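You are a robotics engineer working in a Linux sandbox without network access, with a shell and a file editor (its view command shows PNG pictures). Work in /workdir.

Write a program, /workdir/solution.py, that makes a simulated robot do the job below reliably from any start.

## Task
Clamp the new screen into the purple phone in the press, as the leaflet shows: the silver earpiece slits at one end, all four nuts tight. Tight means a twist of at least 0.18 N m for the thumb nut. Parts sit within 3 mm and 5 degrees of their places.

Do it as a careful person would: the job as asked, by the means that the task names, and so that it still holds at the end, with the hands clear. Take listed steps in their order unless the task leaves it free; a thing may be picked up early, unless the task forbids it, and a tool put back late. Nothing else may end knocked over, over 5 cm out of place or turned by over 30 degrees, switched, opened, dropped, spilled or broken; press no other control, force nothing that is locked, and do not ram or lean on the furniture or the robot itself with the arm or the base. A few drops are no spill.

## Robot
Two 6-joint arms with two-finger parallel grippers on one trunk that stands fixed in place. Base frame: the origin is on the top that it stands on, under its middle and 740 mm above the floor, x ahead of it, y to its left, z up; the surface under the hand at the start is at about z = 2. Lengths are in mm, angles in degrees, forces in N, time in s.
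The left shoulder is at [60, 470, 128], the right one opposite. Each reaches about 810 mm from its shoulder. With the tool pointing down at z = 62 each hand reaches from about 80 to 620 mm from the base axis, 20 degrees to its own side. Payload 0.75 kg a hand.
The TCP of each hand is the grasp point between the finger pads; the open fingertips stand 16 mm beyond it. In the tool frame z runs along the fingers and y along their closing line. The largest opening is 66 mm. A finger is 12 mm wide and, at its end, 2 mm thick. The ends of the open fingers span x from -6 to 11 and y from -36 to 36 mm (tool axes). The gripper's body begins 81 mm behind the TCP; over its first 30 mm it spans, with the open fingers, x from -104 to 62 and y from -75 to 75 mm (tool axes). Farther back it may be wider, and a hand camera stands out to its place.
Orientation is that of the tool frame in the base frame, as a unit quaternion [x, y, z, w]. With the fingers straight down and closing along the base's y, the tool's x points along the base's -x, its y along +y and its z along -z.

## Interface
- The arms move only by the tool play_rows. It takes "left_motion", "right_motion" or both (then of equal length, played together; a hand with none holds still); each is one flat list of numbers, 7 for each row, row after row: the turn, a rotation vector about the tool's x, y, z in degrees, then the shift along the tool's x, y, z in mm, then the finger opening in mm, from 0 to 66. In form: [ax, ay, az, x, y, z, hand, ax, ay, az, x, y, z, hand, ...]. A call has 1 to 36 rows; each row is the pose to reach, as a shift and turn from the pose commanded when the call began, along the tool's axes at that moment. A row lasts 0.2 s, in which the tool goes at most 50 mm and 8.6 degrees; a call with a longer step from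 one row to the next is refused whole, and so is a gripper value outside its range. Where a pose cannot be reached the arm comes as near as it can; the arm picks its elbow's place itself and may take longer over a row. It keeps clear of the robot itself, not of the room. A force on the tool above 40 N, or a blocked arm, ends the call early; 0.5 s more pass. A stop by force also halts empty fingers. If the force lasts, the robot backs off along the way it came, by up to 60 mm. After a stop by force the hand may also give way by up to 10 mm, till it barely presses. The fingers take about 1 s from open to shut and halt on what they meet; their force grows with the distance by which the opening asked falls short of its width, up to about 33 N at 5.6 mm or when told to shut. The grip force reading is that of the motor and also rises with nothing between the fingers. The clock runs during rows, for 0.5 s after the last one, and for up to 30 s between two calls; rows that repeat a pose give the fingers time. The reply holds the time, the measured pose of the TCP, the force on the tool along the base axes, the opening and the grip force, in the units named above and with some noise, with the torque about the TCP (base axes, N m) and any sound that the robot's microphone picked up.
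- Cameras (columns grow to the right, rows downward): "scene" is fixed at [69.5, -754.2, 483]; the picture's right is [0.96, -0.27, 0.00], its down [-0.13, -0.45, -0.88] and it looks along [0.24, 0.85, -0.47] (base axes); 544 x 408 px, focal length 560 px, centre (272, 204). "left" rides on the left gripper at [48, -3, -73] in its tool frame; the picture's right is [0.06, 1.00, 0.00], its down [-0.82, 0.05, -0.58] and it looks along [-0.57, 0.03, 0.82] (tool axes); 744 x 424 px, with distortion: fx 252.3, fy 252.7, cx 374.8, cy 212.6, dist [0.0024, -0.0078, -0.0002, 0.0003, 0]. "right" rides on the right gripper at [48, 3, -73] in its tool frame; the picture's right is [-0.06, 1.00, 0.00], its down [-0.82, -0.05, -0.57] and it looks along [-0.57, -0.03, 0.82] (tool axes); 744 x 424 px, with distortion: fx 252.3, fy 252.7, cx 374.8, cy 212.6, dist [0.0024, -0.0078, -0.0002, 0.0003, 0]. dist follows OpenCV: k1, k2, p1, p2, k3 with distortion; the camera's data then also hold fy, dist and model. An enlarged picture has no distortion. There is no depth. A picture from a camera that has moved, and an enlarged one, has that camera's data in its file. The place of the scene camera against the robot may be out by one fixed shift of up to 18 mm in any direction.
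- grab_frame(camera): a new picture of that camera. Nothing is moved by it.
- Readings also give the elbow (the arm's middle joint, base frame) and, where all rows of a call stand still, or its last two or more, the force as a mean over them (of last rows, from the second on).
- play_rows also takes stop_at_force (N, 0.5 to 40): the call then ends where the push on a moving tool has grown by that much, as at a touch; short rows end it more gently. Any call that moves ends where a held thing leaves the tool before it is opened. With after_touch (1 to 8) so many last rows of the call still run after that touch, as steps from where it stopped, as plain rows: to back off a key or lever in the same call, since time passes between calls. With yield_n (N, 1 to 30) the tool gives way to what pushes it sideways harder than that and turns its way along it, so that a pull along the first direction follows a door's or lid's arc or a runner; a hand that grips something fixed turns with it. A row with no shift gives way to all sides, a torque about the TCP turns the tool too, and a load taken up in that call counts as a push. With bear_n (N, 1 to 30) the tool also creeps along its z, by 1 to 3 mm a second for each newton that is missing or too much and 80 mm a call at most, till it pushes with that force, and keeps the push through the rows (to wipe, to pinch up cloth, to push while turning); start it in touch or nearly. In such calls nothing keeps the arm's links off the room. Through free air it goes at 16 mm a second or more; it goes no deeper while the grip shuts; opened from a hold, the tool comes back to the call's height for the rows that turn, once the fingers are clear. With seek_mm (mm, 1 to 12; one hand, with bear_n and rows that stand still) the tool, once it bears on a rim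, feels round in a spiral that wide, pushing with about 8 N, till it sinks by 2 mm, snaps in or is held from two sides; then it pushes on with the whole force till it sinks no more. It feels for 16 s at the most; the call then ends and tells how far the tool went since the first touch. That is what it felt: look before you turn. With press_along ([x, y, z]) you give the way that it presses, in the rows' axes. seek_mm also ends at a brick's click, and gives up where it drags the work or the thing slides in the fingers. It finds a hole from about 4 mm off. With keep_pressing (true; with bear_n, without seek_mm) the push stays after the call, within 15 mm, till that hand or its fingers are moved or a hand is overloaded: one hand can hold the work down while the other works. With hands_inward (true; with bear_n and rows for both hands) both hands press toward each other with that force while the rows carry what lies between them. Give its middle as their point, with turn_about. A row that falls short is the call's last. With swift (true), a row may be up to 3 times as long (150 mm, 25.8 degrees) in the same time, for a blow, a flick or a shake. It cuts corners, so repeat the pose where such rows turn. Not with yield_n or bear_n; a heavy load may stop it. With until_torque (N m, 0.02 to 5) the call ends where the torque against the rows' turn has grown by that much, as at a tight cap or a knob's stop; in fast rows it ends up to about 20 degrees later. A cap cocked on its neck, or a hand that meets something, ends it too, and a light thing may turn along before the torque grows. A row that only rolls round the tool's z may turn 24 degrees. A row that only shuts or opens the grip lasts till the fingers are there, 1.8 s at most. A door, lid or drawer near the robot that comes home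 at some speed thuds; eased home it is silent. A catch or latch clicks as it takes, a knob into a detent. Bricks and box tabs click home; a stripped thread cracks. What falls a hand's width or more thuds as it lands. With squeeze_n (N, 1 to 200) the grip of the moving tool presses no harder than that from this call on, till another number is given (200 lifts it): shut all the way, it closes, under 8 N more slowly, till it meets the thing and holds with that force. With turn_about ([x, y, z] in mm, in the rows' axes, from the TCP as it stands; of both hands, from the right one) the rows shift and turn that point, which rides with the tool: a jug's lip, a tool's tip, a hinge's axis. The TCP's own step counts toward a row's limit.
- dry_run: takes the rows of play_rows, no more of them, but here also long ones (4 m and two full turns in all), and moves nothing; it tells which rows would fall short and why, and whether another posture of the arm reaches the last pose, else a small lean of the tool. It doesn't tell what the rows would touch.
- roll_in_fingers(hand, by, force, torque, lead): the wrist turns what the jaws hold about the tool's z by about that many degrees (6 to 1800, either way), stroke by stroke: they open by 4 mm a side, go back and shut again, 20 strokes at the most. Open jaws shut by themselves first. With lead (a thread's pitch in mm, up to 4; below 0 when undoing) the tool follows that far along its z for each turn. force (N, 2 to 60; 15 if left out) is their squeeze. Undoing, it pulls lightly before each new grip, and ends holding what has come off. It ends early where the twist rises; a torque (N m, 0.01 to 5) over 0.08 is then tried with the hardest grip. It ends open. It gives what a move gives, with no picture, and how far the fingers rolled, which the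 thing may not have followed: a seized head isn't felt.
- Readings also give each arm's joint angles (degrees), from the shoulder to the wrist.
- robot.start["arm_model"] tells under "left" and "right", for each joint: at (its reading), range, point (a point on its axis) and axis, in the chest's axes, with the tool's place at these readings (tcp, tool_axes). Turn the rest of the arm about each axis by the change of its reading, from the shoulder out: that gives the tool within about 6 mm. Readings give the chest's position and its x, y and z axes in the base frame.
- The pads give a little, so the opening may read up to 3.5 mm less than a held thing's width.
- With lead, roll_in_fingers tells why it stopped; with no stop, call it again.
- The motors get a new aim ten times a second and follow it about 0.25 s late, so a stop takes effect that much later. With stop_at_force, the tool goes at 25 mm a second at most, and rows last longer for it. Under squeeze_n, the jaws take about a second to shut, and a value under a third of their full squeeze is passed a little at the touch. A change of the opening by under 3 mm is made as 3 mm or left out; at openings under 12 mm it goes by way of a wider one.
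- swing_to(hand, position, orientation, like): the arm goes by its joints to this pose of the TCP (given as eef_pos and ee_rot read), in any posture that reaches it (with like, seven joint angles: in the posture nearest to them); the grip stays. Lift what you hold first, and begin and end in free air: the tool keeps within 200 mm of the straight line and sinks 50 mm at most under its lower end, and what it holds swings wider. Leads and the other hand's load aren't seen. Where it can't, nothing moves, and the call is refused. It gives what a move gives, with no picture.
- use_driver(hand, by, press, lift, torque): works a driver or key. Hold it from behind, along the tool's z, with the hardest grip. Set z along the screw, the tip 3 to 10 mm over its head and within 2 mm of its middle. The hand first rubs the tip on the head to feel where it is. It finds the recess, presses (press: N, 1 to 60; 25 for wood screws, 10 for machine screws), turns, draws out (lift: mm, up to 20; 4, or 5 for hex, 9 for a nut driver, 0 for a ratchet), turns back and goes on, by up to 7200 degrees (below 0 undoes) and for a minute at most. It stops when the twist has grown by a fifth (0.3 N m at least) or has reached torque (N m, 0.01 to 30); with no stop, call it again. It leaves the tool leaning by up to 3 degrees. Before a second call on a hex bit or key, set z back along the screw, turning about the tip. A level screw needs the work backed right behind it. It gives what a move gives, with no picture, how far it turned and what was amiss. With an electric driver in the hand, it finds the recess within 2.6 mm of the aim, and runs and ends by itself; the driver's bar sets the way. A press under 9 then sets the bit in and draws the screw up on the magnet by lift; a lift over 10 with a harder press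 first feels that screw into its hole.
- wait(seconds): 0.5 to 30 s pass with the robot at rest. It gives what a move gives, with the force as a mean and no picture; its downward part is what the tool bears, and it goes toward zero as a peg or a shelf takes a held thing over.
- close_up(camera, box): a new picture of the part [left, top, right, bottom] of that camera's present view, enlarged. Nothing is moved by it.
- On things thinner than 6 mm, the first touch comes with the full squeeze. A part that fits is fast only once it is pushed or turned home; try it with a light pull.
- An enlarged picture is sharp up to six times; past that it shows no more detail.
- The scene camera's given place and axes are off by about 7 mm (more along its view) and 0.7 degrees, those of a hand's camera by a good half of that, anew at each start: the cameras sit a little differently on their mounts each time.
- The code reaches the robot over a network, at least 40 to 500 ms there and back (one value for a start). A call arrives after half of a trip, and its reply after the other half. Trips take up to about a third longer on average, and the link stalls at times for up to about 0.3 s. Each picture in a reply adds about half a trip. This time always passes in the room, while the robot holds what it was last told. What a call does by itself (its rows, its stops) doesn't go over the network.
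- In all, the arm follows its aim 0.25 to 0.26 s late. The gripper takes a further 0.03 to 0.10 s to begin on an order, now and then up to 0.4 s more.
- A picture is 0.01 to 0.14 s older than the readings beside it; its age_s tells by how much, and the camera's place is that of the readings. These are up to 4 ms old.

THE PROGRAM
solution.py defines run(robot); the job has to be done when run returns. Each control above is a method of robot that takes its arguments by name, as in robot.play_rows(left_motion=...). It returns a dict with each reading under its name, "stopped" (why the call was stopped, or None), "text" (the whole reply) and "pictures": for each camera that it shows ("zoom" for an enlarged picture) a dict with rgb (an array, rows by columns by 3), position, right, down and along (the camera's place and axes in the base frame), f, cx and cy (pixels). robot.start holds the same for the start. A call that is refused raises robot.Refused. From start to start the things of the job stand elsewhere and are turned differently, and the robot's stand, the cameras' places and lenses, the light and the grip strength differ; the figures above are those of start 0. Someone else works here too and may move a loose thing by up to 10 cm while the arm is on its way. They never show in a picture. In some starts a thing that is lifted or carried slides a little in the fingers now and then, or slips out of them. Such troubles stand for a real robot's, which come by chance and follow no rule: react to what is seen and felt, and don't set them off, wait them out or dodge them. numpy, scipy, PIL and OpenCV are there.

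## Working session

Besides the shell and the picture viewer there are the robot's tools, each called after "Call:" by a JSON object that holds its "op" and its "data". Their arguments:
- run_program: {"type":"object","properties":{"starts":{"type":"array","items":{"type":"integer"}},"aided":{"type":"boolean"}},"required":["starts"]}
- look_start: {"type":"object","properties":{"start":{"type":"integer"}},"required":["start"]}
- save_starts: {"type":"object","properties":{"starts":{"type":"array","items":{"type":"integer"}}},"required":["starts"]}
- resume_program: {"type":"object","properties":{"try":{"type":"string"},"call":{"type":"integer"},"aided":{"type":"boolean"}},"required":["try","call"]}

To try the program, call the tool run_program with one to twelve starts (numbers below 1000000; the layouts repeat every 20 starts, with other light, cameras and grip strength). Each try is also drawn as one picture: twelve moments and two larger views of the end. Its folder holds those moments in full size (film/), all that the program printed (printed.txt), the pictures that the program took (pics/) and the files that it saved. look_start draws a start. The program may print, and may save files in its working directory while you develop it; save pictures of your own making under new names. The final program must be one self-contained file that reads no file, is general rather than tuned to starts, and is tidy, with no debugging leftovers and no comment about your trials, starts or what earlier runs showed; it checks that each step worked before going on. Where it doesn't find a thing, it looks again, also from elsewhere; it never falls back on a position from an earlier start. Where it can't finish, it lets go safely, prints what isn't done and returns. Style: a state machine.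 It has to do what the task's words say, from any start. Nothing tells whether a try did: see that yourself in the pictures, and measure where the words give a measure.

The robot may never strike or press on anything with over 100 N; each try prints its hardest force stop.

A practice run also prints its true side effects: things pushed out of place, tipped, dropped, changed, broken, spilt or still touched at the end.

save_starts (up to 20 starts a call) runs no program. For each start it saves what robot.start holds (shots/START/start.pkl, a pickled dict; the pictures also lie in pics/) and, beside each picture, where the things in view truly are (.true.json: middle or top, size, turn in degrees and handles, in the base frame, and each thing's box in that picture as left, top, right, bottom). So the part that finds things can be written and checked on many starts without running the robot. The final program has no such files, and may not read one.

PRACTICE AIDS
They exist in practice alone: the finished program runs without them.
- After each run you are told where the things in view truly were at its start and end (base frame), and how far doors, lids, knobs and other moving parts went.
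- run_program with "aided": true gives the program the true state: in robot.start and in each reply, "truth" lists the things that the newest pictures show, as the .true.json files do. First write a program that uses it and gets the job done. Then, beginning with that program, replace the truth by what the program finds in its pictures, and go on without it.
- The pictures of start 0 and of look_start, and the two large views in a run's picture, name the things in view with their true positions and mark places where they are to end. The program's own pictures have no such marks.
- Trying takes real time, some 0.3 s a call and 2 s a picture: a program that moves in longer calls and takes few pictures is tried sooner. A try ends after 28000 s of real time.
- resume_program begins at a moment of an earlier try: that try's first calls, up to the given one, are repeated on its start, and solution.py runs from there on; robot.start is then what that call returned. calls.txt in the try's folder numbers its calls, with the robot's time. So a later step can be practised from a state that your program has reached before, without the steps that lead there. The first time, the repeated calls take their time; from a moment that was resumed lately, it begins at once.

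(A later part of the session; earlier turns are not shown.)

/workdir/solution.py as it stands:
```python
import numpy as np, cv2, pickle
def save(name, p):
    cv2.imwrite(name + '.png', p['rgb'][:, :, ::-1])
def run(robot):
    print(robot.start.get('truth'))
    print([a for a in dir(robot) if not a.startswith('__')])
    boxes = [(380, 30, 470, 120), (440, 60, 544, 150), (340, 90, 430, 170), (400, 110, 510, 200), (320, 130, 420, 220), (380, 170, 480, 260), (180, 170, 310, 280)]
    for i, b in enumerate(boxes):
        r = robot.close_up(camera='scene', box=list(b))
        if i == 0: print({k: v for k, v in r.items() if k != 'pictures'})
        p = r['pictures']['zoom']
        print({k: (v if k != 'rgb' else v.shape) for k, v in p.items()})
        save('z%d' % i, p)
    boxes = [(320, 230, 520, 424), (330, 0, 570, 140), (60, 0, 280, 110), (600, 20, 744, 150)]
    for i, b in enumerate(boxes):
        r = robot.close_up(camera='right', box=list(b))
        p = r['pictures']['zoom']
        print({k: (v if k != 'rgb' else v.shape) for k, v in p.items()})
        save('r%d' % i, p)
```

Call:
{"op": "run_program", "data": {"starts": [0], "aided": true}}

```text
start 0: the program ran to its end; ended at 2 s after 11 calls; force stops 0; side effects: none; picture: runs/003_start0/film.png
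truly, at the start (base frame, mm): corner stop middle [361.0, 214.0, 8.0], turned -88.0 degrees; corner stop middle [437.0, 104.0, 8.0], turned 122.0 degrees; corner stop middle [480.0, 288.0, 7.0], turned -128.0 degrees; corner stop middle [276.0, 224.0, 8.0], turned 40.0 degrees; base pad middle [365.0, 111.0, 12.0], turned -88.0 degrees; glued phone body middle [344.0, 328.0, 6.0], turned -96.0 degrees; new screen middle [369.0, -32.0, 10.0], turned -88.0 degrees; top pad middle [419.0, -248.0, 6.0], turned 160.0 degrees; pressure plate middle [175.0, -229.0, 20.0], turned -68.0 degrees; nylon spacer middle [444.0, 154.0, 7.0], turned 106.0 degrees; nylon spacer middle [221.0, 287.0, 7.0], turned -163.0 degrees; nylon spacer middle [244.0, -113.0, 7.0], turned -107.0 degrees; nylon spacer middle [321.0, -198.0, 7.0], turned -167.0 degrees; thumb nut middle [457.0, 49.0, 9.0], turned -97.0 degrees; thumb nut middle [460.0, -8.0, 9.0], turned -85.0 degrees; thumb nut middle [448.0, -65.0, 9.0], turned -121.0 degrees
truly, at the end (base frame, mm): corner stop middle [361.0, 214.0, 8.0], turned -88.0 degrees; corner stop middle [437.0, 104.0, 8.0], turned 122.0 degrees; corner stop middle [480.0, 288.0, 7.0], turned -128.0 degrees; corner stop middle [276.0, 224.0, 8.0], turned 40.0 degrees; base pad middle [365.0, 111.0, 12.0], turned -88.0 degrees; glued phone body middle [344.0, 328.0, 6.0], turned -96.0 degrees; new screen middle [369.0, -32.0, 10.0], turned -88.0 degrees; top pad middle [419.0, -248.0, 6.0], turned 160.0 degrees; pressure plate middle [175.0, -229.0, 20.0], turned -68.0 degrees; nylon spacer middle [444.0, 154.0, 7.0], turned 106.0 degrees; nylon spacer middle [221.0, 287.0, 7.0], turned -163.0 degrees; nylon spacer middle [244.0, -113.0, 7.0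], turned -107.0 degrees; nylon spacer middle [321.0, -198.0, 7.0], turned -167.0 degrees; thumb nut middle [457.0, 49.0, 9.0], turned -97.0 degrees; thumb nut middle [460.0, -8.0, 9.0], turned -85.0 degrees; thumb nut middle [448.0, -65.0, 9.0], turned -121.0 degrees
([ 0.9619, -0.2732,  0.    ]), 'down': array([-0.1281, -0.4508, -0.8834]), 'along': array([ 0.2414,  0.8498, -0.4686]), 'f': 2540.9, 'cx': -689.1, 'cy': 652.8, 'age_s': 0.04, 'rgb': (408, 544, 3)}
{'position': array([  69.5, -754.2,  483. ]), 'right': array([ 0.9619, -0.2732,  0.    ]), 'down': array([-0.1281, -0.4508, -0.8834]), 'along': array([ 0.2414,  0.8498, -0.4686]), 'f': 2858.5, 'cx': -304.3, 'cy': 581.4, 'age_s': 0.024, 'rgb': (408, 544, 3)}
{'position': array([  69.5, -754.2,  483. ]), 'right': array([ 0.9619, -0.2732,  0.    ]), 'down': array([-0.1281, -0.4508, -0.8834]), 'along': array([ 0.2414,  0.8498, -0.4686]), 'f': 2540.9, 'cx': -557.6, 'cy': 426.1, 'age_s': 0.041, 'rgb': (408, 544, 3)}
{'position': array([  69.5, -754.2,  483. ]), 'right': array([ 0.9619, -0.2732,  0.    ]), 'down': array([-0.1281, -0.4508, -0.8834]), 'along': array([ 0.2414,  0.8498, -0.4686]), 'f': 2540.9, 'cx': -172.3, 'cy': 335.5, 'age_s': 0.024, 'rgb': (408, 544, 3)}
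{'position': array([  69.5, -754.2,  483. ]), 'right': array([ 0.9619, -0.2732,  0.    ]), 'down': array([-0.1281, -0.4508, -0.8834]), 'along': array([ 0.2414,  0.8498, -0.4686]), 'f': 2540.9, 'cx': -444.3, 'cy': 154.1, 'age_s': 0.041, 'rgb': (408, 544, 3)}
{'position': array([  69.5, -754.2,  483. ]), 'right': array([ 0.9619, -0.2732,  0.    ]), 'down': array([-0.1281, -0.4508, -0.8834]), 'along': array([ 0.2414,  0.8498, -0.4686]), 'f': 2078.9, 'cx': 372.1, 'cy': 126.1, 'age_s': 0.035, 'rgb': (408, 544, 3)}
{'position': array([233.9, -58.6, 318.7]), 'right': array([ 0.0528,  0.9984, -0.018 ]), 'down': array([ 0.8237, -0.0334,  0.5661]), 'along': array([ 0.5646, -0.0448, -0.8241]), 'f': 547.6, 'cx': 273.2, 'cy': -37.9, 'age_s': 0.031, 'rgb': (423, 744, 3)}
{'position': array([233.9, -58.6, 318.7]), 'right': array([ 0.0528,  0.9984, -0.018 ]), 'down': array([ 0.8237, -0.0334,  0.5661]), 'along': array([ 0.5646, -0.0448, -0.8241]), 'f': 753.1, 'cx': 145.0, 'cy': 639.5, 'age_s': 0.035, 'rgb': (423, 744, 3)}
{'position': array([233.9, -58.6, 318.7]), 'right': array([ 0.0528,  0.9984, -0.018 ]), 'down': array([ 0.8237, -0.0333,  0.5661]), 'along': array([ 0.5647, -0.0448, -0.8241]), 'f': 802.2, 'cx': 1045.3, 'cy': 726.4, 'age_s': 0.018, 'rgb': (423, 744, 3)}
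{'position': array([233.9, -58.6, 318.7]), 'right': array([ 0.0528,  0.9984, -0.018 ]), 'down': array([ 0.8236, -0.0333,  0.5662]), 'along': array([ 0.5647, -0.0448, -0.8241]), 'f': 744.6, 'cx': -482.9, 'cy': 608.0, 'age_s': 0.045, 'rgb': (423, 744, 3)}
```

```bash
cd /workdir; ls -R runs/003_start0; head -c 3500 runs/003_start0/printed.txt | tail -c 2000; cat runs/003_start0/calls.txt; python3 -c "
import cv2, numpy as np
ims=[cv2.imread(f'runs/003_start0/z{i}.png') for i in range(6)]
m=np.vstack([np.hstack(ims[r*3:r*3+3]) for r in range(2)])
cv2.imwrite('tmp/a.png',m)
ims=[cv2.imread(f'runs/003_start0/r{i}.png') for i in range(4)]
m=np.vstack([np.hstack(ims[r*2:r*2+2]) for r in range(2)])
cv2.imwrite('tmp/b.png',m)
"
```

```text
runs/003_start0:
calls.txt
film
film.png
pics
printed.txt
r0.png
r1.png
r2.png
r3.png
solution.py
z0.png
z1.png
z2.png
z3.png
z4.png
z5.png
z6.png

runs/003_start0/film:
00_0s.png
01_0s.png
02_0s.png
03_0s.png
04_0s.png
05_0s.png
06_2s.png
07_2s.png
08_2s.png
09_2s.png
10_2s.png
11_2s.png

runs/003_start0/pics:
000_left.json
000_left.png
000_right.json
000_right.png
000_scene.json
000_scene.png
001_zoom.json
001_zoom.png
002_zoom.json
002_zoom.png
003_zoom.json
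003_zoom.png
004_zoom.json
004_zoom.png
005_zoom.json
005_zoom.png
006_zoom.json
006_zoom.png
007_zoom.json
007_zoom.png
008_zoom.json
008_zoom.png
009_zoom.json
009_zoom.png
010_zoom.json
010_zoom.png
011_zoom.json
011_zoom.png
2.0]}, {'name': 'nylon spacer', 'centre': [244.0, -113.0, 7.0], 'size': [18.0, 18.0, 10.0], 'yaw': -107.0, 'tilt': 0, 'foot_top_z': [2.0, 12.0]}, {'name': 'nylon spacer', 'centre': [321.0, -198.0, 7.0], 'size': [18.0, 18.0, 10.0], 'yaw': -167.0, 'tilt': 0, 'foot_top_z': [2.0, 12.0]}, {'name': 'thumb nut', 'centre': [457.0, 49.0, 9.0], 'size': [26.0, 26.0, 14.0], 'yaw': -97.0, 'tilt': 0, 'foot_top_z': [2.0, 16.0]}, {'name': 'thumb nut', 'centre': [460.0, -8.0, 9.0], 'size': [26.0, 26.0, 14.0], 'yaw': -85.0, 'tilt': 0, 'foot_top_z': [2.0, 16.0]}, {'name': 'thumb nut', 'centre': [448.0, -65.0, 9.0], 'size': [26.0, 26.0, 14.0], 'yaw': -121.0, 'tilt': 0, 'foot_top_z': [2.0, 16.0]}]
['Refused', '_answer', '_n', 'start']
{'stopped': None, 'text': '4.53 times; it has an f, cx and cy of its own', '4.53 times; it has an f, cx and cy of its own': '', 'truth': [{'name': 'corner stop', 'centre': [361.0, 214.0, 8.0], 'size': [27.0, 27.0, 11.0], 'yaw': -88.0, 'tilt': 0, 'foot_top_z': [2.0, 13.0]}, {'name': 'corner stop', 'centre': [437.0, 104.0, 8.0], 'size': [27.0, 27.0, 11.0], 'yaw': 122.0, 'tilt': 0, 'foot_top_z': [2.0, 13.0]}, {'name': 'corner stop', 'centre': [480.0, 288.0, 7.0], 'size': [27.0, 27.0, 11.0], 'yaw': -128.0, 'tilt': 5, 'foot_top_z': [0.0, 14.0]}, {'name': 'corner stop', 'centre': [276.0, 224.0, 8.0], 'size': [27.0, 27.0, 11.0], 'yaw': 40.0, 'tilt': 0, 'foot_top_z': [2.0, 13.0]}, {'name': 'base pad', 'centre': [365.0, 111.0, 12.0], 'size': [125.0, 59.0, 5.0], 'yaw': -88.0, 'tilt': 0, 'foot_top_z': [9.0, 14.0]}, {'name': 'glued phone body', 'centre':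 [344.0, 328.0, 6.0], 'size': [126.0, 60.0, 8.0], 'yaw': -96.0, 'tilt': 0, 'foot_top_z': [2.0, 10.0]}, {'name': 'new screen', 'centre': [369.0, -32.0, 10.0], 'size': [123.0, 57.0, 3.0], 'yaw': -88.0, 'tilt': 0, 'foot_top_z': [9.0, 12.0]}, {'name': 'top pad', 'centre': [419.0, -248.0, 6.0], 'size': [120.0, 56.0, 8.0], 'yaw': 160.0, 'tilt': 0, 'foot_top_z': [2.0, 10.0]}, {'name': 'pressure plate', 'centre': [175.0, -229.1 0.1 s close_up
2 0.2 s close_up
3 0.4 s close_up
4 0.5 s close_up
5 0.7 s close_up
6 0.8 s close_up
7 1.0 s close_up
8 1.1 s close_up
9 1.3 s close_up
10 1.5 s close_up
11 1.6 s close_up
```

View /workdir/tmp/a.png

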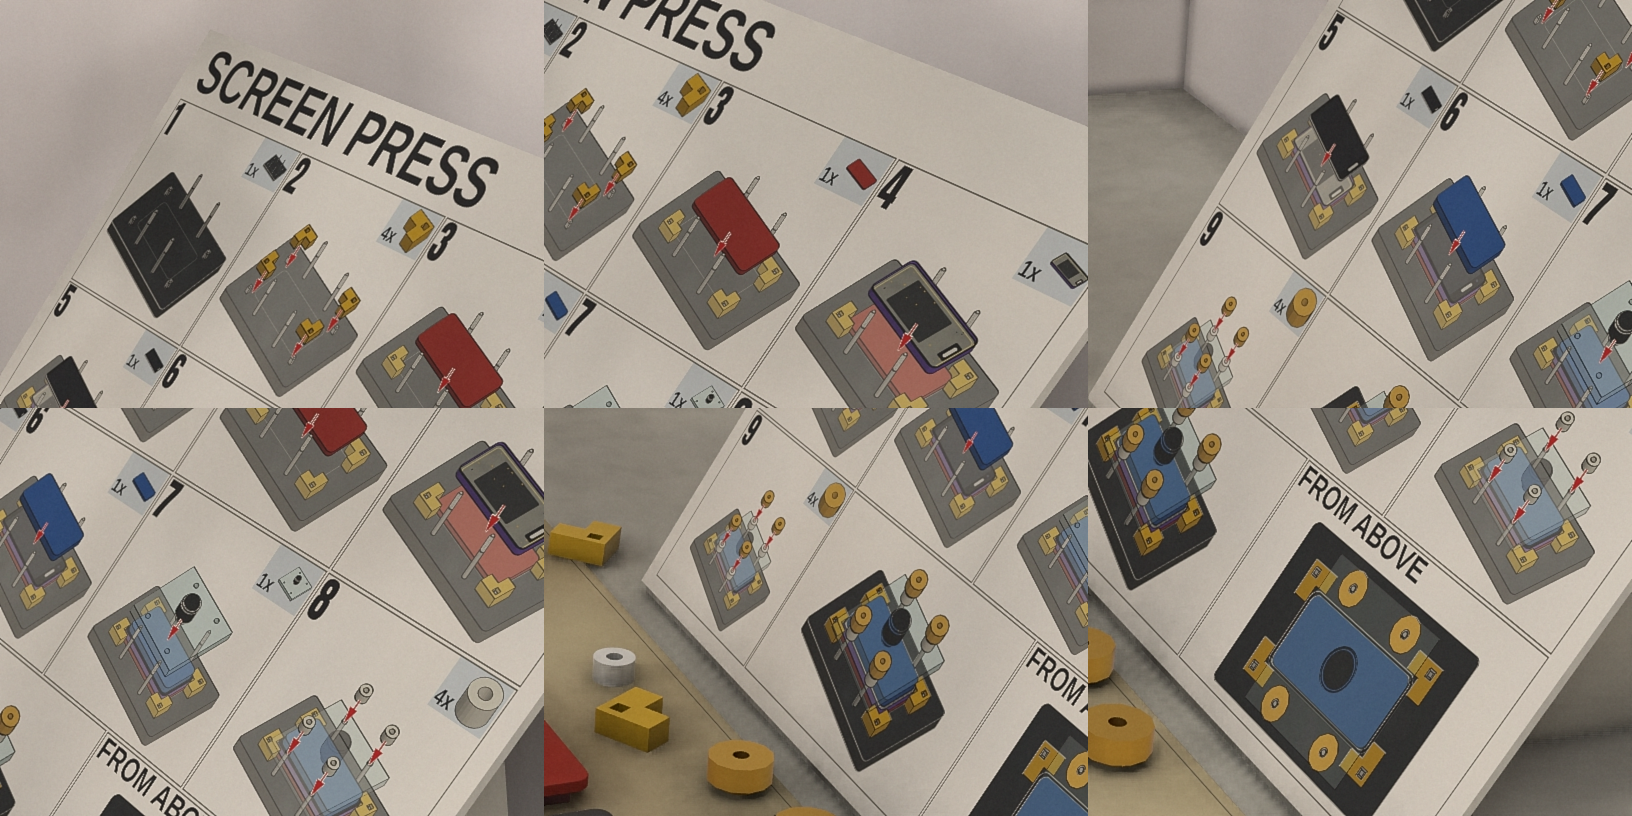

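View /workdir/tmp/b.png

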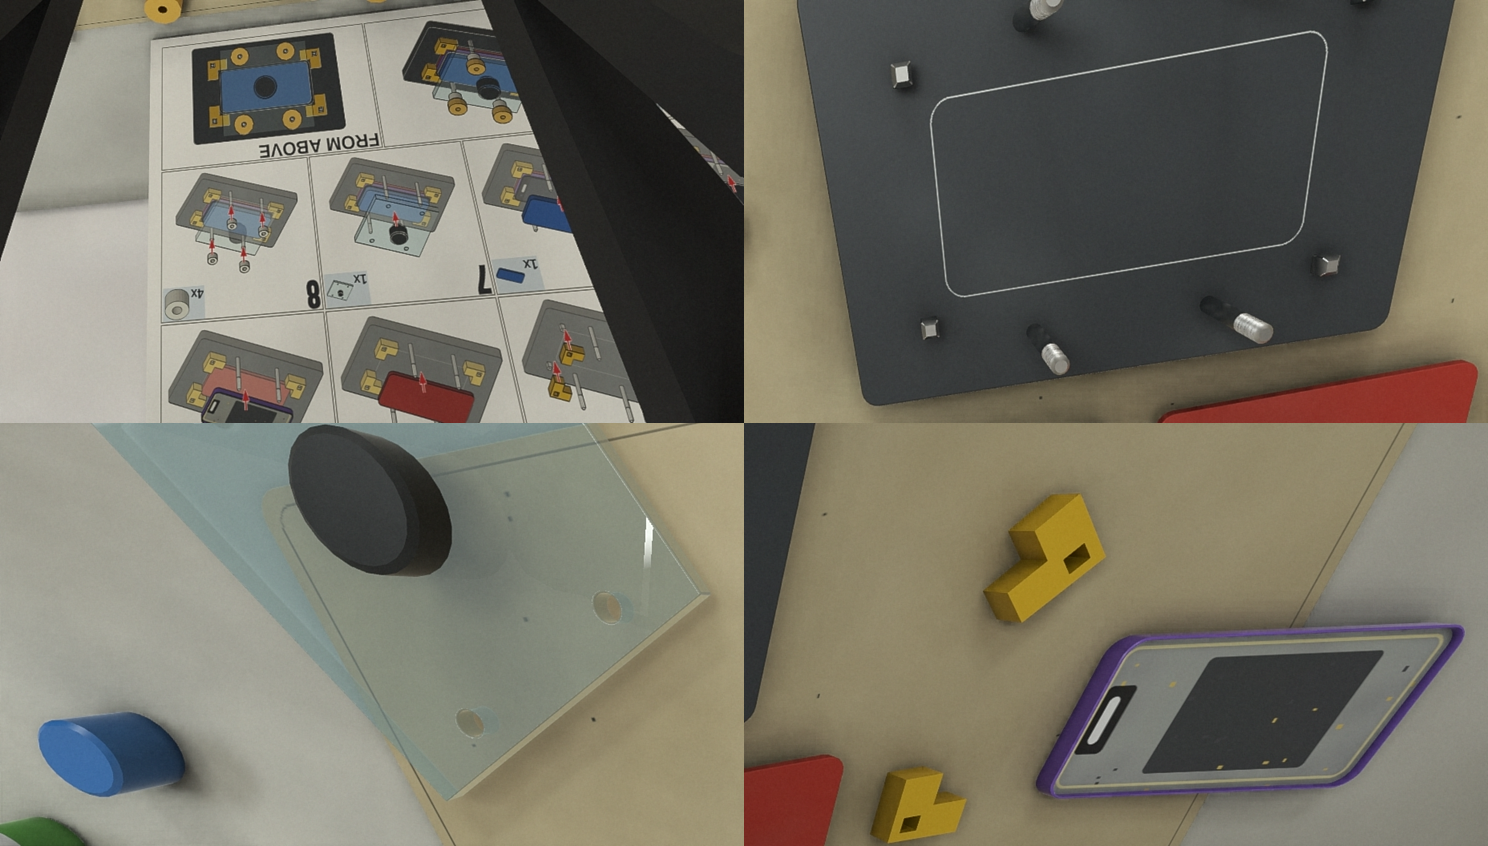

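View /workdir/runs/003_start0/film.png

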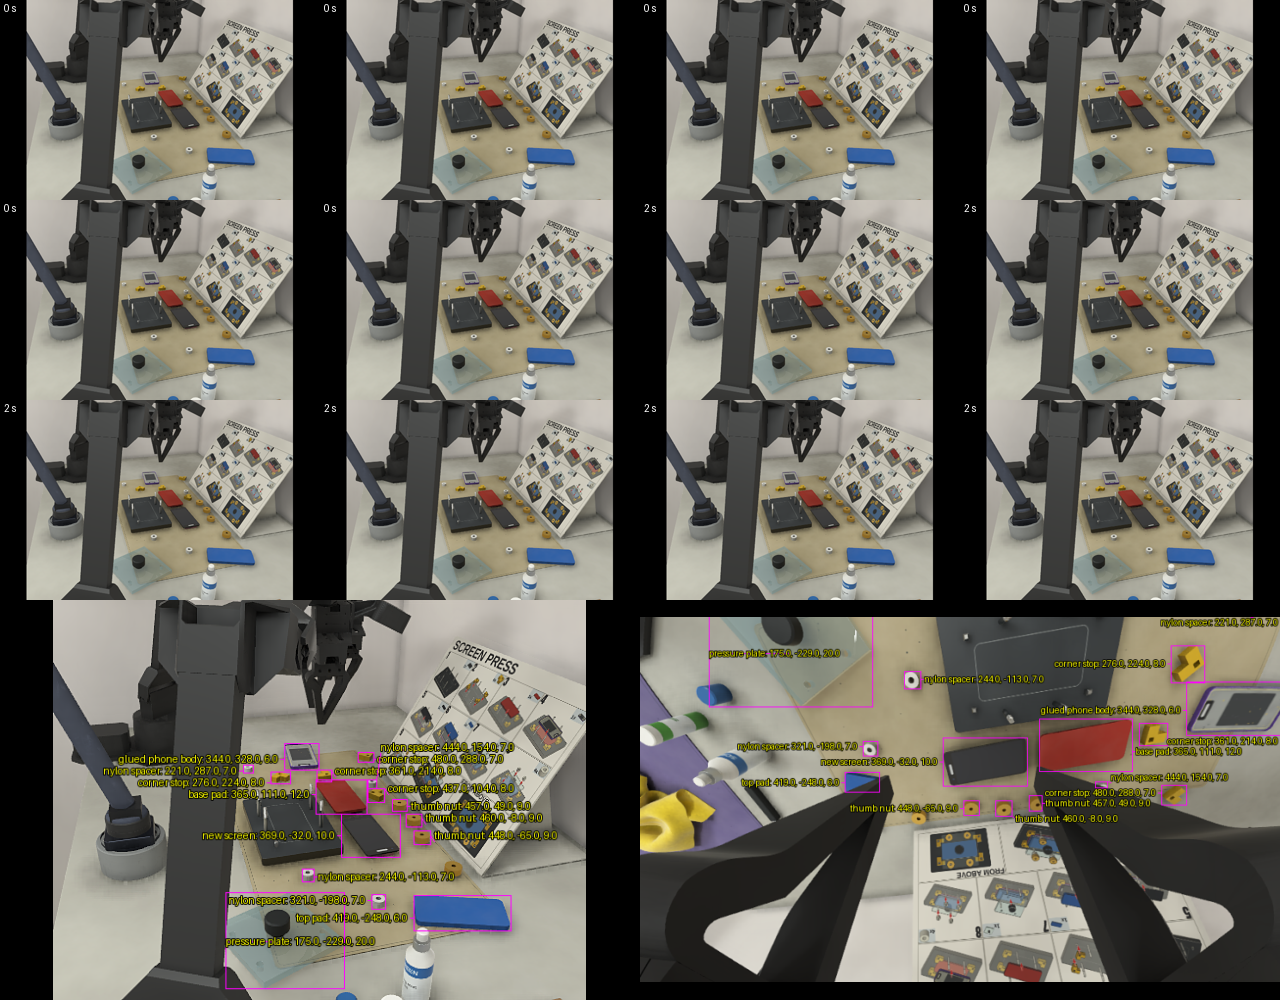

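```bash
cd /workdir; mkdir -p dev; cat > dev/base0.py <<'EOF'
import numpy as np, cv2, pickle, time
from scipy.spatial.transform import Rotation as Rot
LOG = []
def call(robot, name, tag=None, **kw):
    t0 = time.time()
    r = getattr(robot, name)(**kw)
    e = {k: v for k, v in r.items() if k != 'pictures'}
    e['pictures'] = {c: dict(p) for c, p in r.get('pictures', {}).items()}
    for c, p in e['pictures'].items():
        p['rgb'] = cv2.imencode('.png', p['rgb'][:, :, ::-1])[1]
    LOG.append(dict(name=name, kw=kw, tag=tag, r=e, dt=time.time() - t0))
    return r
def dump():
    pickle.dump(LOG, open('log.pkl', 'wb'))
def pose(r, h):
    return np.array(r[h + '_eef_pos']), Rot.from_quat(r[h + '_ee_rot'])
DOWN = Rot.from_matrix([[-1, 0, 0], [0, 1, 0], [0, 0, -1]])
def down(yaw=0, pitch=0, roll=0):
    return Rot.from_euler('z', yaw, degrees=True) * DOWN * Rot.from_euler('yx', [pitch, roll], degrees=True)
class Arm:
    def __init__(s, robot, h):
        s.robot, s.h = robot, h
        s.p, s.R = pose(robot.start, h)
        s.g = 66
    def go(s, p, R, g=None, step=35, astep=7, hold=2, tag=None, **kw):
        p = np.array(p, float)
        if g is not None: s.g = g
        d = s.R.inv().apply(p - s.p); w = (s.R.inv() * R).as_rotvec(degrees=True)
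        n = int(max(1, np.ceil(np.linalg.norm(d) / step), np.ceil(np.linalg.norm(w) / astep)))
        rows = []
        for i in list(range(1, n + 1)) + [n] * hold:
            rows += list(w * i / n) + list(d * i / n) + [s.g]
        r = call(s.robot, 'play_rows', tag=dict(h=s.h, p=p, q=R.as_quat(), tag=tag), **{s.h + '_motion': [float(v) for v in rows]}, **kw)
        s.p, s.R = p, R
        pm, Rm = pose(r, s.h)
        print(s.h, 'cmd', p.round(1), 'err', (pm - p).round(1), (Rm * R.inv()).as_rotvec(degrees=True).round(2), 'F', r[s.h + '_force'], r['stopped'], list(r['pictures']), round(LOG[-1]['dt'], 2), r['t'])
        return r
EOF
cat dev/base0.py > solution.py; cat >> solution.py <<'EOF'
def run(robot):
    L, R = Arm(robot, 'left'), Arm(robot, 'right')
    r = R.go([300, -300, 220], down())
    print(r['text'])
    r = L.go([290, 60, 200], down())
    print(r['text'])
    r = L.go([290, 40, 120], down())
    for i in range(6):
        L.go(L.p + [1, 0, 0], L.R)
    for i in range(8):
        L.go(L.p + [-1, 0, 0], L.R)
    for i in range(6):
        L.go(L.p + [0, 1, 0], L.R)
    for i in range(8):
        L.go(L.p + [0, -1, 0], L.R)
    for i in range(6):
        L.go(L.p + [0, 0, 2], L.R)
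    for i in range(8):
        L.go(L.p + [0, 0, -2], L.R)
    r = call(robot, 'wait', seconds=2); print(r['text'])
    r = call(robot, 'grab_frame', camera='left'); print(r['text'], LOG[-1]['dt'])
    r = call(robot, 'grab_frame', camera='scene'); print(r['text'], LOG[-1]['dt'])
    r = call(robot, 'close_up', camera='left', box=[250, 100, 500, 242]); print(r['text'], LOG[-1]['dt'])
    r = call(robot, 'dry_run', left_motion=[0, 0, 0, -200, -200, 0, 66]); print(r['text'], LOG[-1]['dt'])
    dump()
EOF
```

```text
(no output)
```

Call:
{"op": "run_program", "data": {"starts": [0]}}

```text
start 0: the program ran to its end; ended at 60 s after 50 calls; force stops 0; side effects: none; picture: runs/004_start0/film.png
truly, at the start (base frame, mm): corner stop middle [361.0, 214.0, 8.0], turned -88.0 degrees; corner stop middle [437.0, 104.0, 8.0], turned 122.0 degrees; corner stop middle [480.0, 288.0, 7.0], turned -128.0 degrees; corner stop middle [276.0, 224.0, 8.0], turned 40.0 degrees; base pad middle [365.0, 111.0, 12.0], turned -88.0 degrees; glued phone body middle [344.0, 328.0, 6.0], turned -96.0 degrees; new screen middle [369.0, -32.0, 10.0], turned -88.0 degrees; top pad middle [419.0, -248.0, 6.0], turned 160.0 degrees; pressure plate middle [175.0, -229.0, 20.0], turned -68.0 degrees; nylon spacer middle [444.0, 154.0, 7.0], turned 106.0 degrees; nylon spacer middle [221.0, 287.0, 7.0], turned -163.0 degrees; nylon spacer middle [244.0, -113.0, 7.0], turned -107.0 degrees; nylon spacer middle [321.0, -198.0, 7.0], turned -167.0 degrees; thumb nut middle [457.0, 49.0, 9.0], turned -97.0 degrees; thumb nut middle [460.0, -8.0, 9.0], turned -85.0 degrees; thumb nut middle [448.0, -65.0, 9.0], turned -121.0 degrees
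truly, at the end (base frame, mm): corner stop middle [361.0, 214.0, 8.0], turned -88.0 degrees; corner stop middle [437.0, 104.0, 8.0], turned 122.0 degrees; corner stop middle [480.0, 288.0, 7.0], turned -128.0 degrees; corner stop middle [276.0, 224.0, 8.0], turned 40.0 degrees; base pad middle [365.0, 111.0, 12.0], turned -88.0 degrees; glued phone body middle [344.0, 328.0, 6.0], turned -96.0 degrees; new screen middle [369.0, -32.0, 10.0], turned -88.0 degrees; top pad middle [419.0, -248.0, 6.0], turned 160.0 degrees; pressure plate middle [175.0, -229.0, 20.0], turned -68.0 degrees; nylon spacer middle [444.0, 154.0, 7.0], turned 106.0 degrees; nylon spacer middle [221.0, 287.0, 7.0], turned -163.0 degrees; nylon spacer middle [244.0, -113.0, 7.0], turned -107.0 degrees; nylon spacer middle [321.0, -198.0, 7.0], turned -167.0 degrees; thumb nut middle [457.0, 49.0, 9.0], turned -97.0 degrees; thumb nut middle [460.0, -8.0, 9.0], turned -85.0 degrees; thumb nut middle [448.0, -65.0, 9.0], turned -121.0 degrees
9.6
left cmd [288.  38. 122.] err [ 2.8  3.6 -2.3] [ 0.46 -0.34  0.11] F [-3.0, 7.9, -1.9] None [] 1.11 40.8
left cmd [288.  38. 124.] err [ 2.8  3.7 -2.3] [ 0.57 -0.23  0.11] F [-2.9, 7.4, -2.7] None [] 1.08 42.0
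left cmd [288.  38. 126.] err [ 3.2  2.9 -1.6] [ 0.46 -0.34  0.11] F [-3.5, 8.5, -1.1] None [] 1.2 43.2
left cmd [288.  38. 128.] err [ 2.9  3.  -1.3] [ 0.57 -0.23  0.11] F [-4.4, 7.4, -1.8] None [] 1.08 44.4
left cmd [288.  38. 130.] err [ 2.8  3.1 -2.7] [ 0.69 -0.23  0.11] F [-3.3, 6.5, -2.8] None [] 1.06 45.6
left cmd [288.  38. 132.] err [ 2.9  3.  -3.1] [ 0.69 -0.23  0.11] F [-2.5, 6.4, -3.0] None [] 1.09 46.8
left cmd [288.  38. 130.] err [ 2.9  2.7 -1. ] [ 0.69 -0.23  0.11] F [-1.9, 5.3, -0.9] None [] 1.08 48.0
left cmd [288.  38. 128.] err [3.1 1.7 0.9] [ 0.34 -0.34  0.11] F [-1.8, 2.6, -0.2] None [] 1.17 49.2
left cmd [288.  38. 126.] err [3.9 0.1 2.7] [ 0.   -0.57  0.  ] F [1.1, -1.2, 2.3] None [] 1.05 50.4
left cmd [288.  38. 124.] err [ 4.  -0.3  4.2] [-0.11 -0.57  0.  ] F [0.8, -2.9, 3.5] None [] 1.07 51.6
left cmd [288.  38. 122.] err [ 4.  -1.   4.5] [-0.23 -0.69  0.  ] F [0.6, -0.5, 2.0] None [] 1.07 52.8
left cmd [288.  38. 120.] err [ 3.8 -0.6  4.2] [-0.23 -0.69  0.  ] F [0.7, -0.9, 2.1] None [] 1.09 54.0
left cmd [288.  38. 118.] err [ 3.8 -0.5  4.4] [-0.23 -0.69  0.  ] F [0.5, 0.0, 2.0] None [] 1.2 55.2
left cmd [288.  38. 116.] err [ 4.  -0.9  4.8] [-0.23 -0.69  0.  ] F [-0.1, -1.3, 2.5] None [] 1.08 56.4
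t: 59.0
left_eef_pos: [291.6, 37.3, 120.2]
left_ee_rot: [0.0, 1.0, -0.002, 0.005]
left_force: [0.5, -0.5, 2.8]
left_mean force: [0.51, -0.19, 2.54]
left_wrist_torque: [0.07, 0.03, -0.05]
left_grip_width: 66.0
left_grasp_force: 0.0
left_joint angles: [62.0, 27.9, 0.0, 70.9, -0.4, 80.8, 62.0]
left_elbow: [150.1, 300.0, 365.1]
right_eef_pos: [298.3, -300.7, 218.4]
right_ee_rot: [0.0, 1.0, 0.003, -0.004]
right_force: [0.4, 0.7, 0.1]
right_mean force: [0.78, 0.81, 0.11]
right_wrist_torque: [-0.03, -0.02, -0.03]
right_grip_width: 66.0
right_grasp_force: 0.2
right_joint angles: [35.0, -12.5, 0.0, 105.5, 0.6, 87.1, 35.0]
right_elbow: [54.0, -474.0, 434.0]
chest position: [-0.0, -0.1, 128.0]
chest axes: [[1.0, 0.0, 0.0], [0.0, 1.0, 0.0], [0.0, 0.0, 1.0]]
taken 0.6609101295471191
taken 0.4027402400970459
2.98 times; it has an f, cx and cy of its own 0.6024653911590576
left hand would fall short: row 1 (row 1: the arm is stretched; short by 195.0 mm and 0.0 degrees; no clear posture reaches the last pose from here) 0.22988176345825195
```

```bash
cd /workdir; cat runs/004_start0/printed.txt | head -100; ls runs/004_start0 runs/004_start0/pics; python3 -c "
import pickle
L=pickle.load(open('runs/004_start0/log.pkl','rb'))
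for e in L[:46]: print(e['tag']['p'] if e['tag'] else None, e['r']['left_joint angles'], e['r']['left_eef_pos'],e['r']['left_mean force'] if 'left_mean force' in e['r'] else None)
"
```

```text
right cmd [ 300. -300.  220.] err [-0.7  1.1 -2. ] [0.23 0.34 0.  ] F [5.0, 3.9, 1.1] None [] 3.23 2.4
t: 2.4
left_eef_pos: [374.2, 185.3, 214.3]
left_ee_rot: [0.002, 1.0, 0.008, -0.009]
left_force: [-3.2, 2.3, -2.7]
left_mean force: [-3.4, 2.9, -2.0]
left_wrist_torque: [-0.03, -0.05, 0.02]
left_grip_width: 66.0
left_grasp_force: 0.0
left_joint angles: [42.2, 13.7, 0.0, 74.6, 0.0, 93.1, 41.9]
left_elbow: [156.1, 382.9, 404.9]
right_eef_pos: [299.3, -298.9, 218.0]
right_ee_rot: [0.0, 1.0, 0.002, -0.003]
right_force: [5.0, 3.9, 1.1]
right_mean force: [4.4, 3.31, 2.21]
right_wrist_torque: [-0.08, 0.0, -0.07]
right_grip_width: 66.0
right_grasp_force: 0.0
right_joint angles: [35.3, -12.1, 0.0, 105.2, 0.5, 87.2, 35.1]
right_elbow: [55.9, -473.0, 433.8]
right joints allow a turn about the tool's z of: [140.0, -210.0]
chest position: [-0.0, -0.1, 128.0]
chest axes: [[1.0, 0.0, 0.0], [0.0, 1.0, 0.0], [0.0, 0.0, 1.0]]
left cmd [290.  60. 200.] err [1.2 2.5 0.4] [ 0.34 -0.34  0.  ] F [-3.5, 5.7, -1.6] None [] 2.65 4.4
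t: 4.4
left_eef_pos: [291.2, 62.5, 200.4]
left_ee_rot: [0.0, 1.0, 0.003, 0.003]
left_force: [-3.5, 5.7, -1.6]
left_mean force: [-4.38, 8.03, -3.28]
left_wrist_torque: [0.03, 0.05, -0.05]
left_grip_width: 66.0
left_grasp_force: 0.1
left_joint angles: [60.6, 22.5, 0.0, 64.2, -0.5, 93.6, 60.6]
left_elbow: [143.0, 321.8, 382.0]
right_eef_pos: [299.2, -299.1, 217.9]
right_ee_rot: [-0.001, 1.0, 0.003, -0.003]
right_force: [3.5, 4.3, 2.0]
right_mean force: [3.93, 4.11, 1.74]
right_wrist_torque: [-0.04, -0.03, -0.11]
right_grip_width: 66.0
right_grasp_force: 0.0
right_joint angles: [35.2, -12.1, 0.0, 105.2, 0.5, 87.2, 35.1]
right_elbow: [55.9, -473.0, 433.8]
left joints allow a turn about the tool's z of: [230.0, -110.0]
chest position: [-0.0, -0.1, 128.0]
chest axes: [[1.0, 0.0, 0.0], [0.0, 1.0, 0.0], [0.0, 0.0, 1.0]]
left cmd [290.  40. 120.] err [ 4.3 -0.4  5.1] [-0.34 -0.69  0.  ] F [0.7, -0.6, 3.0] None [] 1.63 6.0
left cmd [291.  40. 120.] err [ 3.1 -0.3  4.8] [-0.23 -0.69  0.  ] F [1.2, 0.5, 2.3] None [] 1.53 7.2
left cmd [292.  40. 120.] err [ 2.1 -0.5  3.9] [-0.11 -0.57  0.  ] F [-1.3, 1.4, 1.2] None [] 1.62 8.4
left cmd [293.  40. 120.] err [ 1.  -0.1  2.9] [ 0.   -0.57  0.  ] F [-1.8, 5.0, -0.6] None [] 1.23 9.6
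left cmd [294.  40. 120.] err [0.  0.  2.7] [ 0.   -0.46  0.  ] F [-1.8, 2.8, 1.2] None [] 1.77 10.8
left cmd [295.  40. 120.] err [-0.9 -0.1  2. ] [ 0.11 -0.46  0.  ] F [-4.0, 5.5, -0.5] None [] 1.89 12.0
left cmd [296.  40. 120.] err [-1.9 -0.1  0.9] [ 0.23 -0.34  0.  ] F [-4.3, 4.6, -1.2] None [] 1.75 13.2
left cmd [295.  40. 120.] err [-0.9 -0.2  0.9] [ 0.23 -0.34  0.  ] F [-1.6, 3.1, 0.6] None [] 1.71 14.4
left cmd [294.  40. 120.] err [ 0.3 -0.4  0.8] [ 0.23 -0.34  0.  ] F [-0.2, -0.3, 1.2] None [] 1.93 15.6
left cmd [293.  40. 120.] err [ 1.2 -0.4  0.7] [ 0.23 -0.34  0.  ] F [-0.2, -0.3, 1.6] None [] 1.97 16.8
left cmd [292.  40. 120.] err [ 2.2 -0.4  0.6] [ 0.23 -0.34  0.  ] F [1.2, -1.5, 0.9] None [] 1.8 18.0
left cmd [291.  40. 120.] err [ 3.4 -0.6  0.4] [ 0.11 -0.46  0.  ] F [2.0, -2.8, 1.3] None [] 1.6 19.2
left cmd [290.  40. 120.] err [ 4.3 -0.5  0.3] [ 0.23 -0.46  0.  ] F [2.2, -3.2, 0.8] None [] 1.24 20.4
left cmd [289.  40. 120.] err [ 5.  -0.5  0.1] [ 0.23 -0.34  0.11] F [2.3, -4.5, 1.9] None [] 1.14 21.6
left cmd [288.  40. 120.] err [ 4.6  0.9 -2.9] [ 0.46 -0.34  0.11] F [3.3, -7.4, 1.3] None [] 1.16 22.8
left cmd [288.  41. 120.] err [ 4.2  0.4 -3.7] [ 0.57 -0.23  0.11] F [4.5, -5.9, 1.0] None [] 1.09 24.0
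left cmd [288.  42. 120.] err [ 3.5  0.6 -5.7] [ 0.92 -0.11  0.11] F [5.2, -8.4, 0.9] None [] 1.38 25.2
left cmd [288.  43. 120.] err [ 3.   0.1 -7. ] [1.03 0.   0.  ] F [4.6, -8.4, -0.1] None [] 1.07 26.4
left cmd [288.  44. 120.] err [ 2.6 -0.1 -7.7] [1.15 0.   0.  ] F [5.9, -10.2, 0.3] None [] 1.09 27.6
left cmd [288.  45. 120.] err [ 2.1 -0.3 -7.8] [1.15 0.   0.  ] F [5.8, -10.0, 0.4] None [] 1.1 28.8
left cmd [288.  46. 120.] err [ 2.  -1.1 -7.7] [1.15 0.   0.  ] F [4.9, -10.1, 0.4] None [] 1.1 30.0
left cmd [288.  45. 120.] err [ 2.  -0.3 -7.6] [1.03 0.   0.  ] F [4.3, -7.6, 1.4] None [] 1.23 31.2
left cmd [288.  44. 120.] err [ 2.   0.8 -7.6] [1.03 0.   0.  ] F [4.5, -7.8, 0.2] None [] 1.1 32.4
left cmd [288.  43. 120.] err [ 1.9  1.8 -7.4] [1.03 0.   0.  ] F [1.3, -2.4, -1.0] None [] 1.13 33.6
left cmd [288.  42. 120.] err [ 2.1  2.2 -5.7] [0.92 0.   0.  ] F [-2.1, 3.7, -1.2] None [] 1.11 34.8
left cmd [288.  41. 120.] err [ 2.4  2.8 -4.6] [ 0.8  -0.11  0.  ] F [-3.9, 5.6, -2.2] None [] 1.07 36.0
left cmd [288.  40. 120.] err [ 2.3  3.8 -4.3] [ 0.92 -0.11  0.  ] F [-2.0, 5.2, -2.7] None [] 1.2 37.2
left cmd [288.  39. 120.] err [ 2.7  3.7 -2. ] [ 0.57 -0.23  0.  ] F [-3.5, 7.0, -1.9] None [] 1.09 38.4
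left cmd [288.  38. 120.] err [ 3.1  3.8 -0.9] [ 0.46 -0.34  0.11] F [-3.9, 6.9, -1.3] None [] 1.06 39.6
left cmd [288.  38. 122.] err [ 2.8  3.6 -2.3] [ 0.46 -0.34  0.11] F [-3.0, 7.9, -1.9] None [] 1.11 40.8
left cmd [288.  38. 124.] err [ 2.8  3.7 -2.3] [ 0.57 -0.23  0.11] F [-2.9, 7.4, -2.7] None [] 1.08 42.0
left cmd [288.  38. 126.] err [ 3.2  2.9 -1.6] [ 0.46 -0.34  0.11] F [-3.5, 8.5, -1.1] None [] 1.2 43.2
left cmd [288.  38. 128.] err [ 2.9  3.  -1.3] [ 0.57 -0.23  0.11] F [-4.4, 7.4, -1.8] None [] 1.08 44.4
left cmd [288.  38. 130.] err [ 2.8  3.1 -2.7] [ 0.69 -0.23  0.11] F [-3.3, 6.5, -2.8] None [] 1.06 45.6
left cmd [288.  38. 132.] err [ 2.9  3.  -3.1] [ 0.69 -0.23  0.11] F [-2.5, 6.4, -3.0] None [] 1.09 46.8
left cmd [288.  38. 130.] err [ 2.9  2.7 -1. ] [ 0.69 -0.23  0.11] F [-1.9, 5.3, -0.9] None [] 1.08 48.0
left cmd [288.  38. 128.] err [3.1 1.7 0.9] [ 0.34 -0.34  0.11] F [-1.8, 2.6, -0.2] None [] 1.17 49.2
left cmd [288.  38. 126.] err [3.9 0.1 2.7] [ 0.   -0.57  0.  ] F [1.1, -1.2, 2.3] None [] 1.05 50.4
left cmd [288.  38. 124.] err [ 4.  -0.3  4.2] [-0.11 -0.57  0.  ] F [0.8, -2.9, 3.5] None [] 1.07 51.6
left cmd [288.  38. 122.] err [ 4.  -1.   4.5] [-0.23 -0.69  0.  ] F [0.6, -0.5, 2.0] None [] 1.07 52.8
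left cmd [288.  38. 120.] err [ 3.8 -0.6  4.2] [-0.23 -0.69  0.  ] F [0.7, -0.9, 2.1] None [] 1.09 54.0
left cmd [288.  38. 118.] err [ 3.8 -0.5  4.4] [-0.23 -0.69  0.  ] F [0.5, 0.0, 2.0] None [] 1.2 55.2
left cmd [288.  38. 116.] err [ 4.  -0.9  4.8] [-0.23 -0.69  0.  ] F [-0.1, -1.3, 2.5] None [] 1.08 56.4
t: 59.0
left_eef_pos: [291.6, 37.3, 120.2]
left_ee_rot: [0.0, 1.0, -0.002, 0.005]
left_force: [0.5, -0.5, 2.8]
left_mean force: [0.51, -0.19, 2.54]
left_wrist_torque: [0.07, 0.03, -0.05]
left_grip_width: 66.0
left_grasp_force: 0.0
left_joint angles: [62.0, 27.9, 0.0, 70.9, -0.4, 80.8, 62.0]
left_elbow: [150.1, 300.0, 365.1]
right_eef_pos: [298.3, -300.7, 218.4]
runs/004_start0:
calls.txt
film
film.png
log.pkl
pics
printed.txt
solution.py

runs/004_start0/pics:
000_left.json
000_left.png
000_right.json
000_right.png
000_scene.json
000_scene.png
056_left.json
056_left.png
058_scene.json
058_scene.png
059_zoom.json
059_zoom.png
[ 300. -300.  220.] [42.2, 13.7, 0.0, 74.6, 0.0, 93.1, 41.9] [374.2, 185.3, 214.3] [-3.4, 2.9, -2.0]
[290.  60. 200.] [60.6, 22.5, 0.0, 64.2, -0.5, 93.6, 60.6] [291.2, 62.5, 200.4] [-4.38, 8.03, -3.28]
[290.  40. 120.] [61.6, 27.5, 0.0, 70.6, -0.5, 81.4, 61.7] [294.3, 39.6, 125.1] [0.67, -0.48, 2.71]
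[291.  40. 120.] [61.6, 27.5, 0.0, 70.6, -0.5, 81.4, 61.7] [294.1, 39.7, 124.8] [0.57, -0.32, 2.15]
[292.  40. 120.] [61.7, 27.6, 0.0, 70.7, -0.5, 81.4, 61.7] [294.1, 39.5, 123.9] [-0.52, 1.57, 1.37]
[293.  40. 120.] [61.7, 27.7, 0.0, 70.7, -0.5, 81.4, 61.7] [294.0, 39.9, 122.9] [-1.58, 4.41, 0.23]
[294.  40. 120.] [61.7, 27.7, 0.0, 70.7, -0.5, 81.4, 61.7] [294.0, 40.0, 122.7] [-2.13, 3.48, 0.31]
[295.  40. 120.] [61.6, 27.8, 0.0, 70.7, -0.4, 81.5, 61.7] [294.1, 39.9, 122.0] [-3.53, 5.91, -0.49]
[296.  40. 120.] [61.6, 27.9, 0.0, 70.7, -0.4, 81.5, 61.7] [294.1, 39.9, 120.9] [-3.87, 6.44, -0.85]
[295.  40. 120.] [61.6, 27.9, 0.0, 70.6, -0.4, 81.5, 61.7] [294.1, 39.8, 120.9] [-1.87, 2.62, 0.35]
[294.  40. 120.] [61.6, 27.9, 0.0, 70.6, -0.4, 81.4, 61.7] [294.3, 39.6, 120.8] [0.33, -0.33, 1.25]
[293.  40. 120.] [61.6, 28.0, 0.0, 70.6, -0.4, 81.4, 61.7] [294.2, 39.6, 120.7] [-0.52, 0.81, 1.4]
[292.  40. 120.] [61.6, 28.0, 0.0, 70.6, -0.4, 81.4, 61.7] [294.2, 39.6, 120.6] [0.95, -1.05, 0.64]
[291.  40. 120.] [61.6, 28.0, 0.0, 70.7, -0.4, 81.3, 61.7] [294.4, 39.4, 120.4] [1.83, -2.95, 2.15]
[290.  40. 120.] [61.7, 28.0, 0.0, 70.7, -0.4, 81.3, 61.7] [294.3, 39.5, 120.3] [2.17, -3.3, 1.64]
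[289.  40. 120.] [61.7, 28.0, 0.0, 70.7, -0.4, 81.3, 61.8] [294.0, 39.5, 120.1] [2.8, -3.61, 1.58]
[288.  40. 120.] [61.7, 28.0, 0.0, 71.3, -0.4, 81.1, 61.8] [292.6, 40.9, 117.1] [3.72, -5.79, 1.45]
[288.  41. 120.] [61.8, 28.0, 0.0, 71.4, -0.4, 81.1, 61.8] [292.2, 41.4, 116.3] [4.35, -6.02, 1.64]
[288.  42. 120.] [61.8, 27.9, 0.0, 71.9, -0.4, 80.9, 61.8] [291.5, 42.6, 114.3] [5.36, -8.39, 0.59]
[288.  43. 120.] [61.8, 27.9, 0.0, 72.1, -0.4, 80.8, 61.8] [291.0, 43.1, 113.0] [4.9, -9.21, 0.67]
[288.  44. 120.] [61.8, 27.8, 0.0, 72.5, -0.4, 80.7, 61.8] [290.6, 43.9, 112.3] [5.6, -9.6, 0.25]
[288.  45. 120.] [61.8, 27.6, 0.0, 72.7, -0.4, 80.6, 61.8] [290.1, 44.7, 112.2] [5.27, -9.19, 0.32]
[288.  46. 120.] [61.8, 27.6, 0.0, 72.8, -0.4, 80.6, 61.8] [290.0, 44.9, 112.3] [5.27, -10.1, 0.13]
[288.  45. 120.] [61.8, 27.6, 0.0, 72.8, -0.4, 80.5, 61.8] [290.0, 44.7, 112.4] [4.77, -8.97, 0.31]
[288.  44. 120.] [61.8, 27.5, 0.0, 72.9, -0.4, 80.5, 61.8] [290.0, 44.8, 112.4] [4.8, -7.95, 0.29]
[288.  43. 120.] [61.8, 27.5, 0.0, 72.9, -0.4, 80.5, 61.8] [289.9, 44.8, 112.6] [2.05, -2.76, -1.17]
[288.  42. 120.] [61.8, 27.5, 0.0, 72.6, -0.4, 80.7, 61.9] [290.1, 44.2, 114.3] [-1.82, 4.8, -2.78]
[288.  41. 120.] [61.8, 27.5, 0.0, 72.4, -0.4, 80.8, 61.9] [290.4, 43.8, 115.4] [-2.26, 5.17, -2.07]
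[288.  40. 120.] [61.8, 27.5, 0.0, 72.3, -0.4, 80.9, 61.9] [290.3, 43.8, 115.7] [-2.0, 5.33, -2.79]
[288.  39. 120.] [61.8, 27.5, 0.0, 71.9, -0.4, 81.1, 61.9] [290.7, 42.7, 118.0] [-2.75, 7.37, -1.82]
[288.  38. 120.] [61.8, 27.5, 0.0, 71.6, -0.4, 81.2, 62.0] [291.1, 41.8, 119.1] [-3.7, 8.15, -1.79]
[288.  38. 122.] [61.9, 27.5, 0.0, 71.5, -0.4, 81.3, 62.0] [290.8, 41.6, 119.7] [-3.74, 7.97, -1.9]
[288.  38. 124.] [61.9, 27.5, 0.0, 71.1, -0.4, 81.8, 62.0] [290.8, 41.7, 121.7] [-3.29, 7.61, -1.86]
[288.  38. 126.] [61.9, 27.5, 0.0, 70.6, -0.4, 82.2, 62.0] [291.2, 40.9, 124.4] [-3.63, 8.34, -1.79]
[288.  38. 128.] [61.9, 27.5, 0.0, 70.2, -0.4, 82.7, 62.0] [290.9, 41.0, 126.7] [-3.55, 7.53, -2.26]
[288.  38. 130.] [61.9, 27.5, 0.0, 70.0, -0.4, 83.0, 62.0] [290.8, 41.1, 127.3] [-2.86, 6.97, -2.05]
[288.  38. 132.] [61.9, 27.5, 0.0, 69.7, -0.4, 83.3, 62.0] [290.9, 41.0, 128.9] [-2.92, 6.7, -2.23]
[288.  38. 130.] [61.9, 27.6, 0.0, 69.7, -0.4, 83.3, 62.0] [290.9, 40.7, 129.0] [-2.14, 5.44, -1.18]
[288.  38. 128.] [61.9, 27.6, 0.0, 69.7, -0.4, 83.0, 62.0] [291.1, 39.7, 128.9] [-1.52, 3.51, 0.11]
[288.  38. 126.] [62.0, 27.6, 0.0, 69.7, -0.4, 82.5, 62.0] [291.9, 38.1, 128.7] [1.42, -1.14, 2.16]
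[288.  38. 124.] [62.0, 27.6, 0.0, 69.7, -0.4, 82.3, 62.0] [292.0, 37.7, 128.2] [1.31, -1.22, 2.7]
[288.  38. 122.] [62.0, 27.6, 0.0, 70.0, -0.4, 81.9, 62.0] [292.0, 37.0, 126.5] [1.27, -0.56, 2.95]
[288.  38. 120.] [62.0, 27.7, 0.0, 70.4, -0.4, 81.4, 62.0] [291.8, 37.4, 124.2] [1.34, -1.05, 2.89]
[288.  38. 118.] [62.0, 27.7, 0.0, 70.8, -0.4, 81.1, 62.0] [291.8, 37.5, 122.4] [0.87, -0.66, 2.88]
[288.  38. 116.] [62.0, 27.8, 0.0, 70.8, -0.4, 80.9, 62.0] [292.0, 37.1, 120.8] [0.59, -0.67, 3.22]
None [62.0, 27.9, 0.0, 70.9, -0.4, 80.8, 62.0] [291.6, 37.3, 120.2] [0.51, -0.19, 2.54]
```

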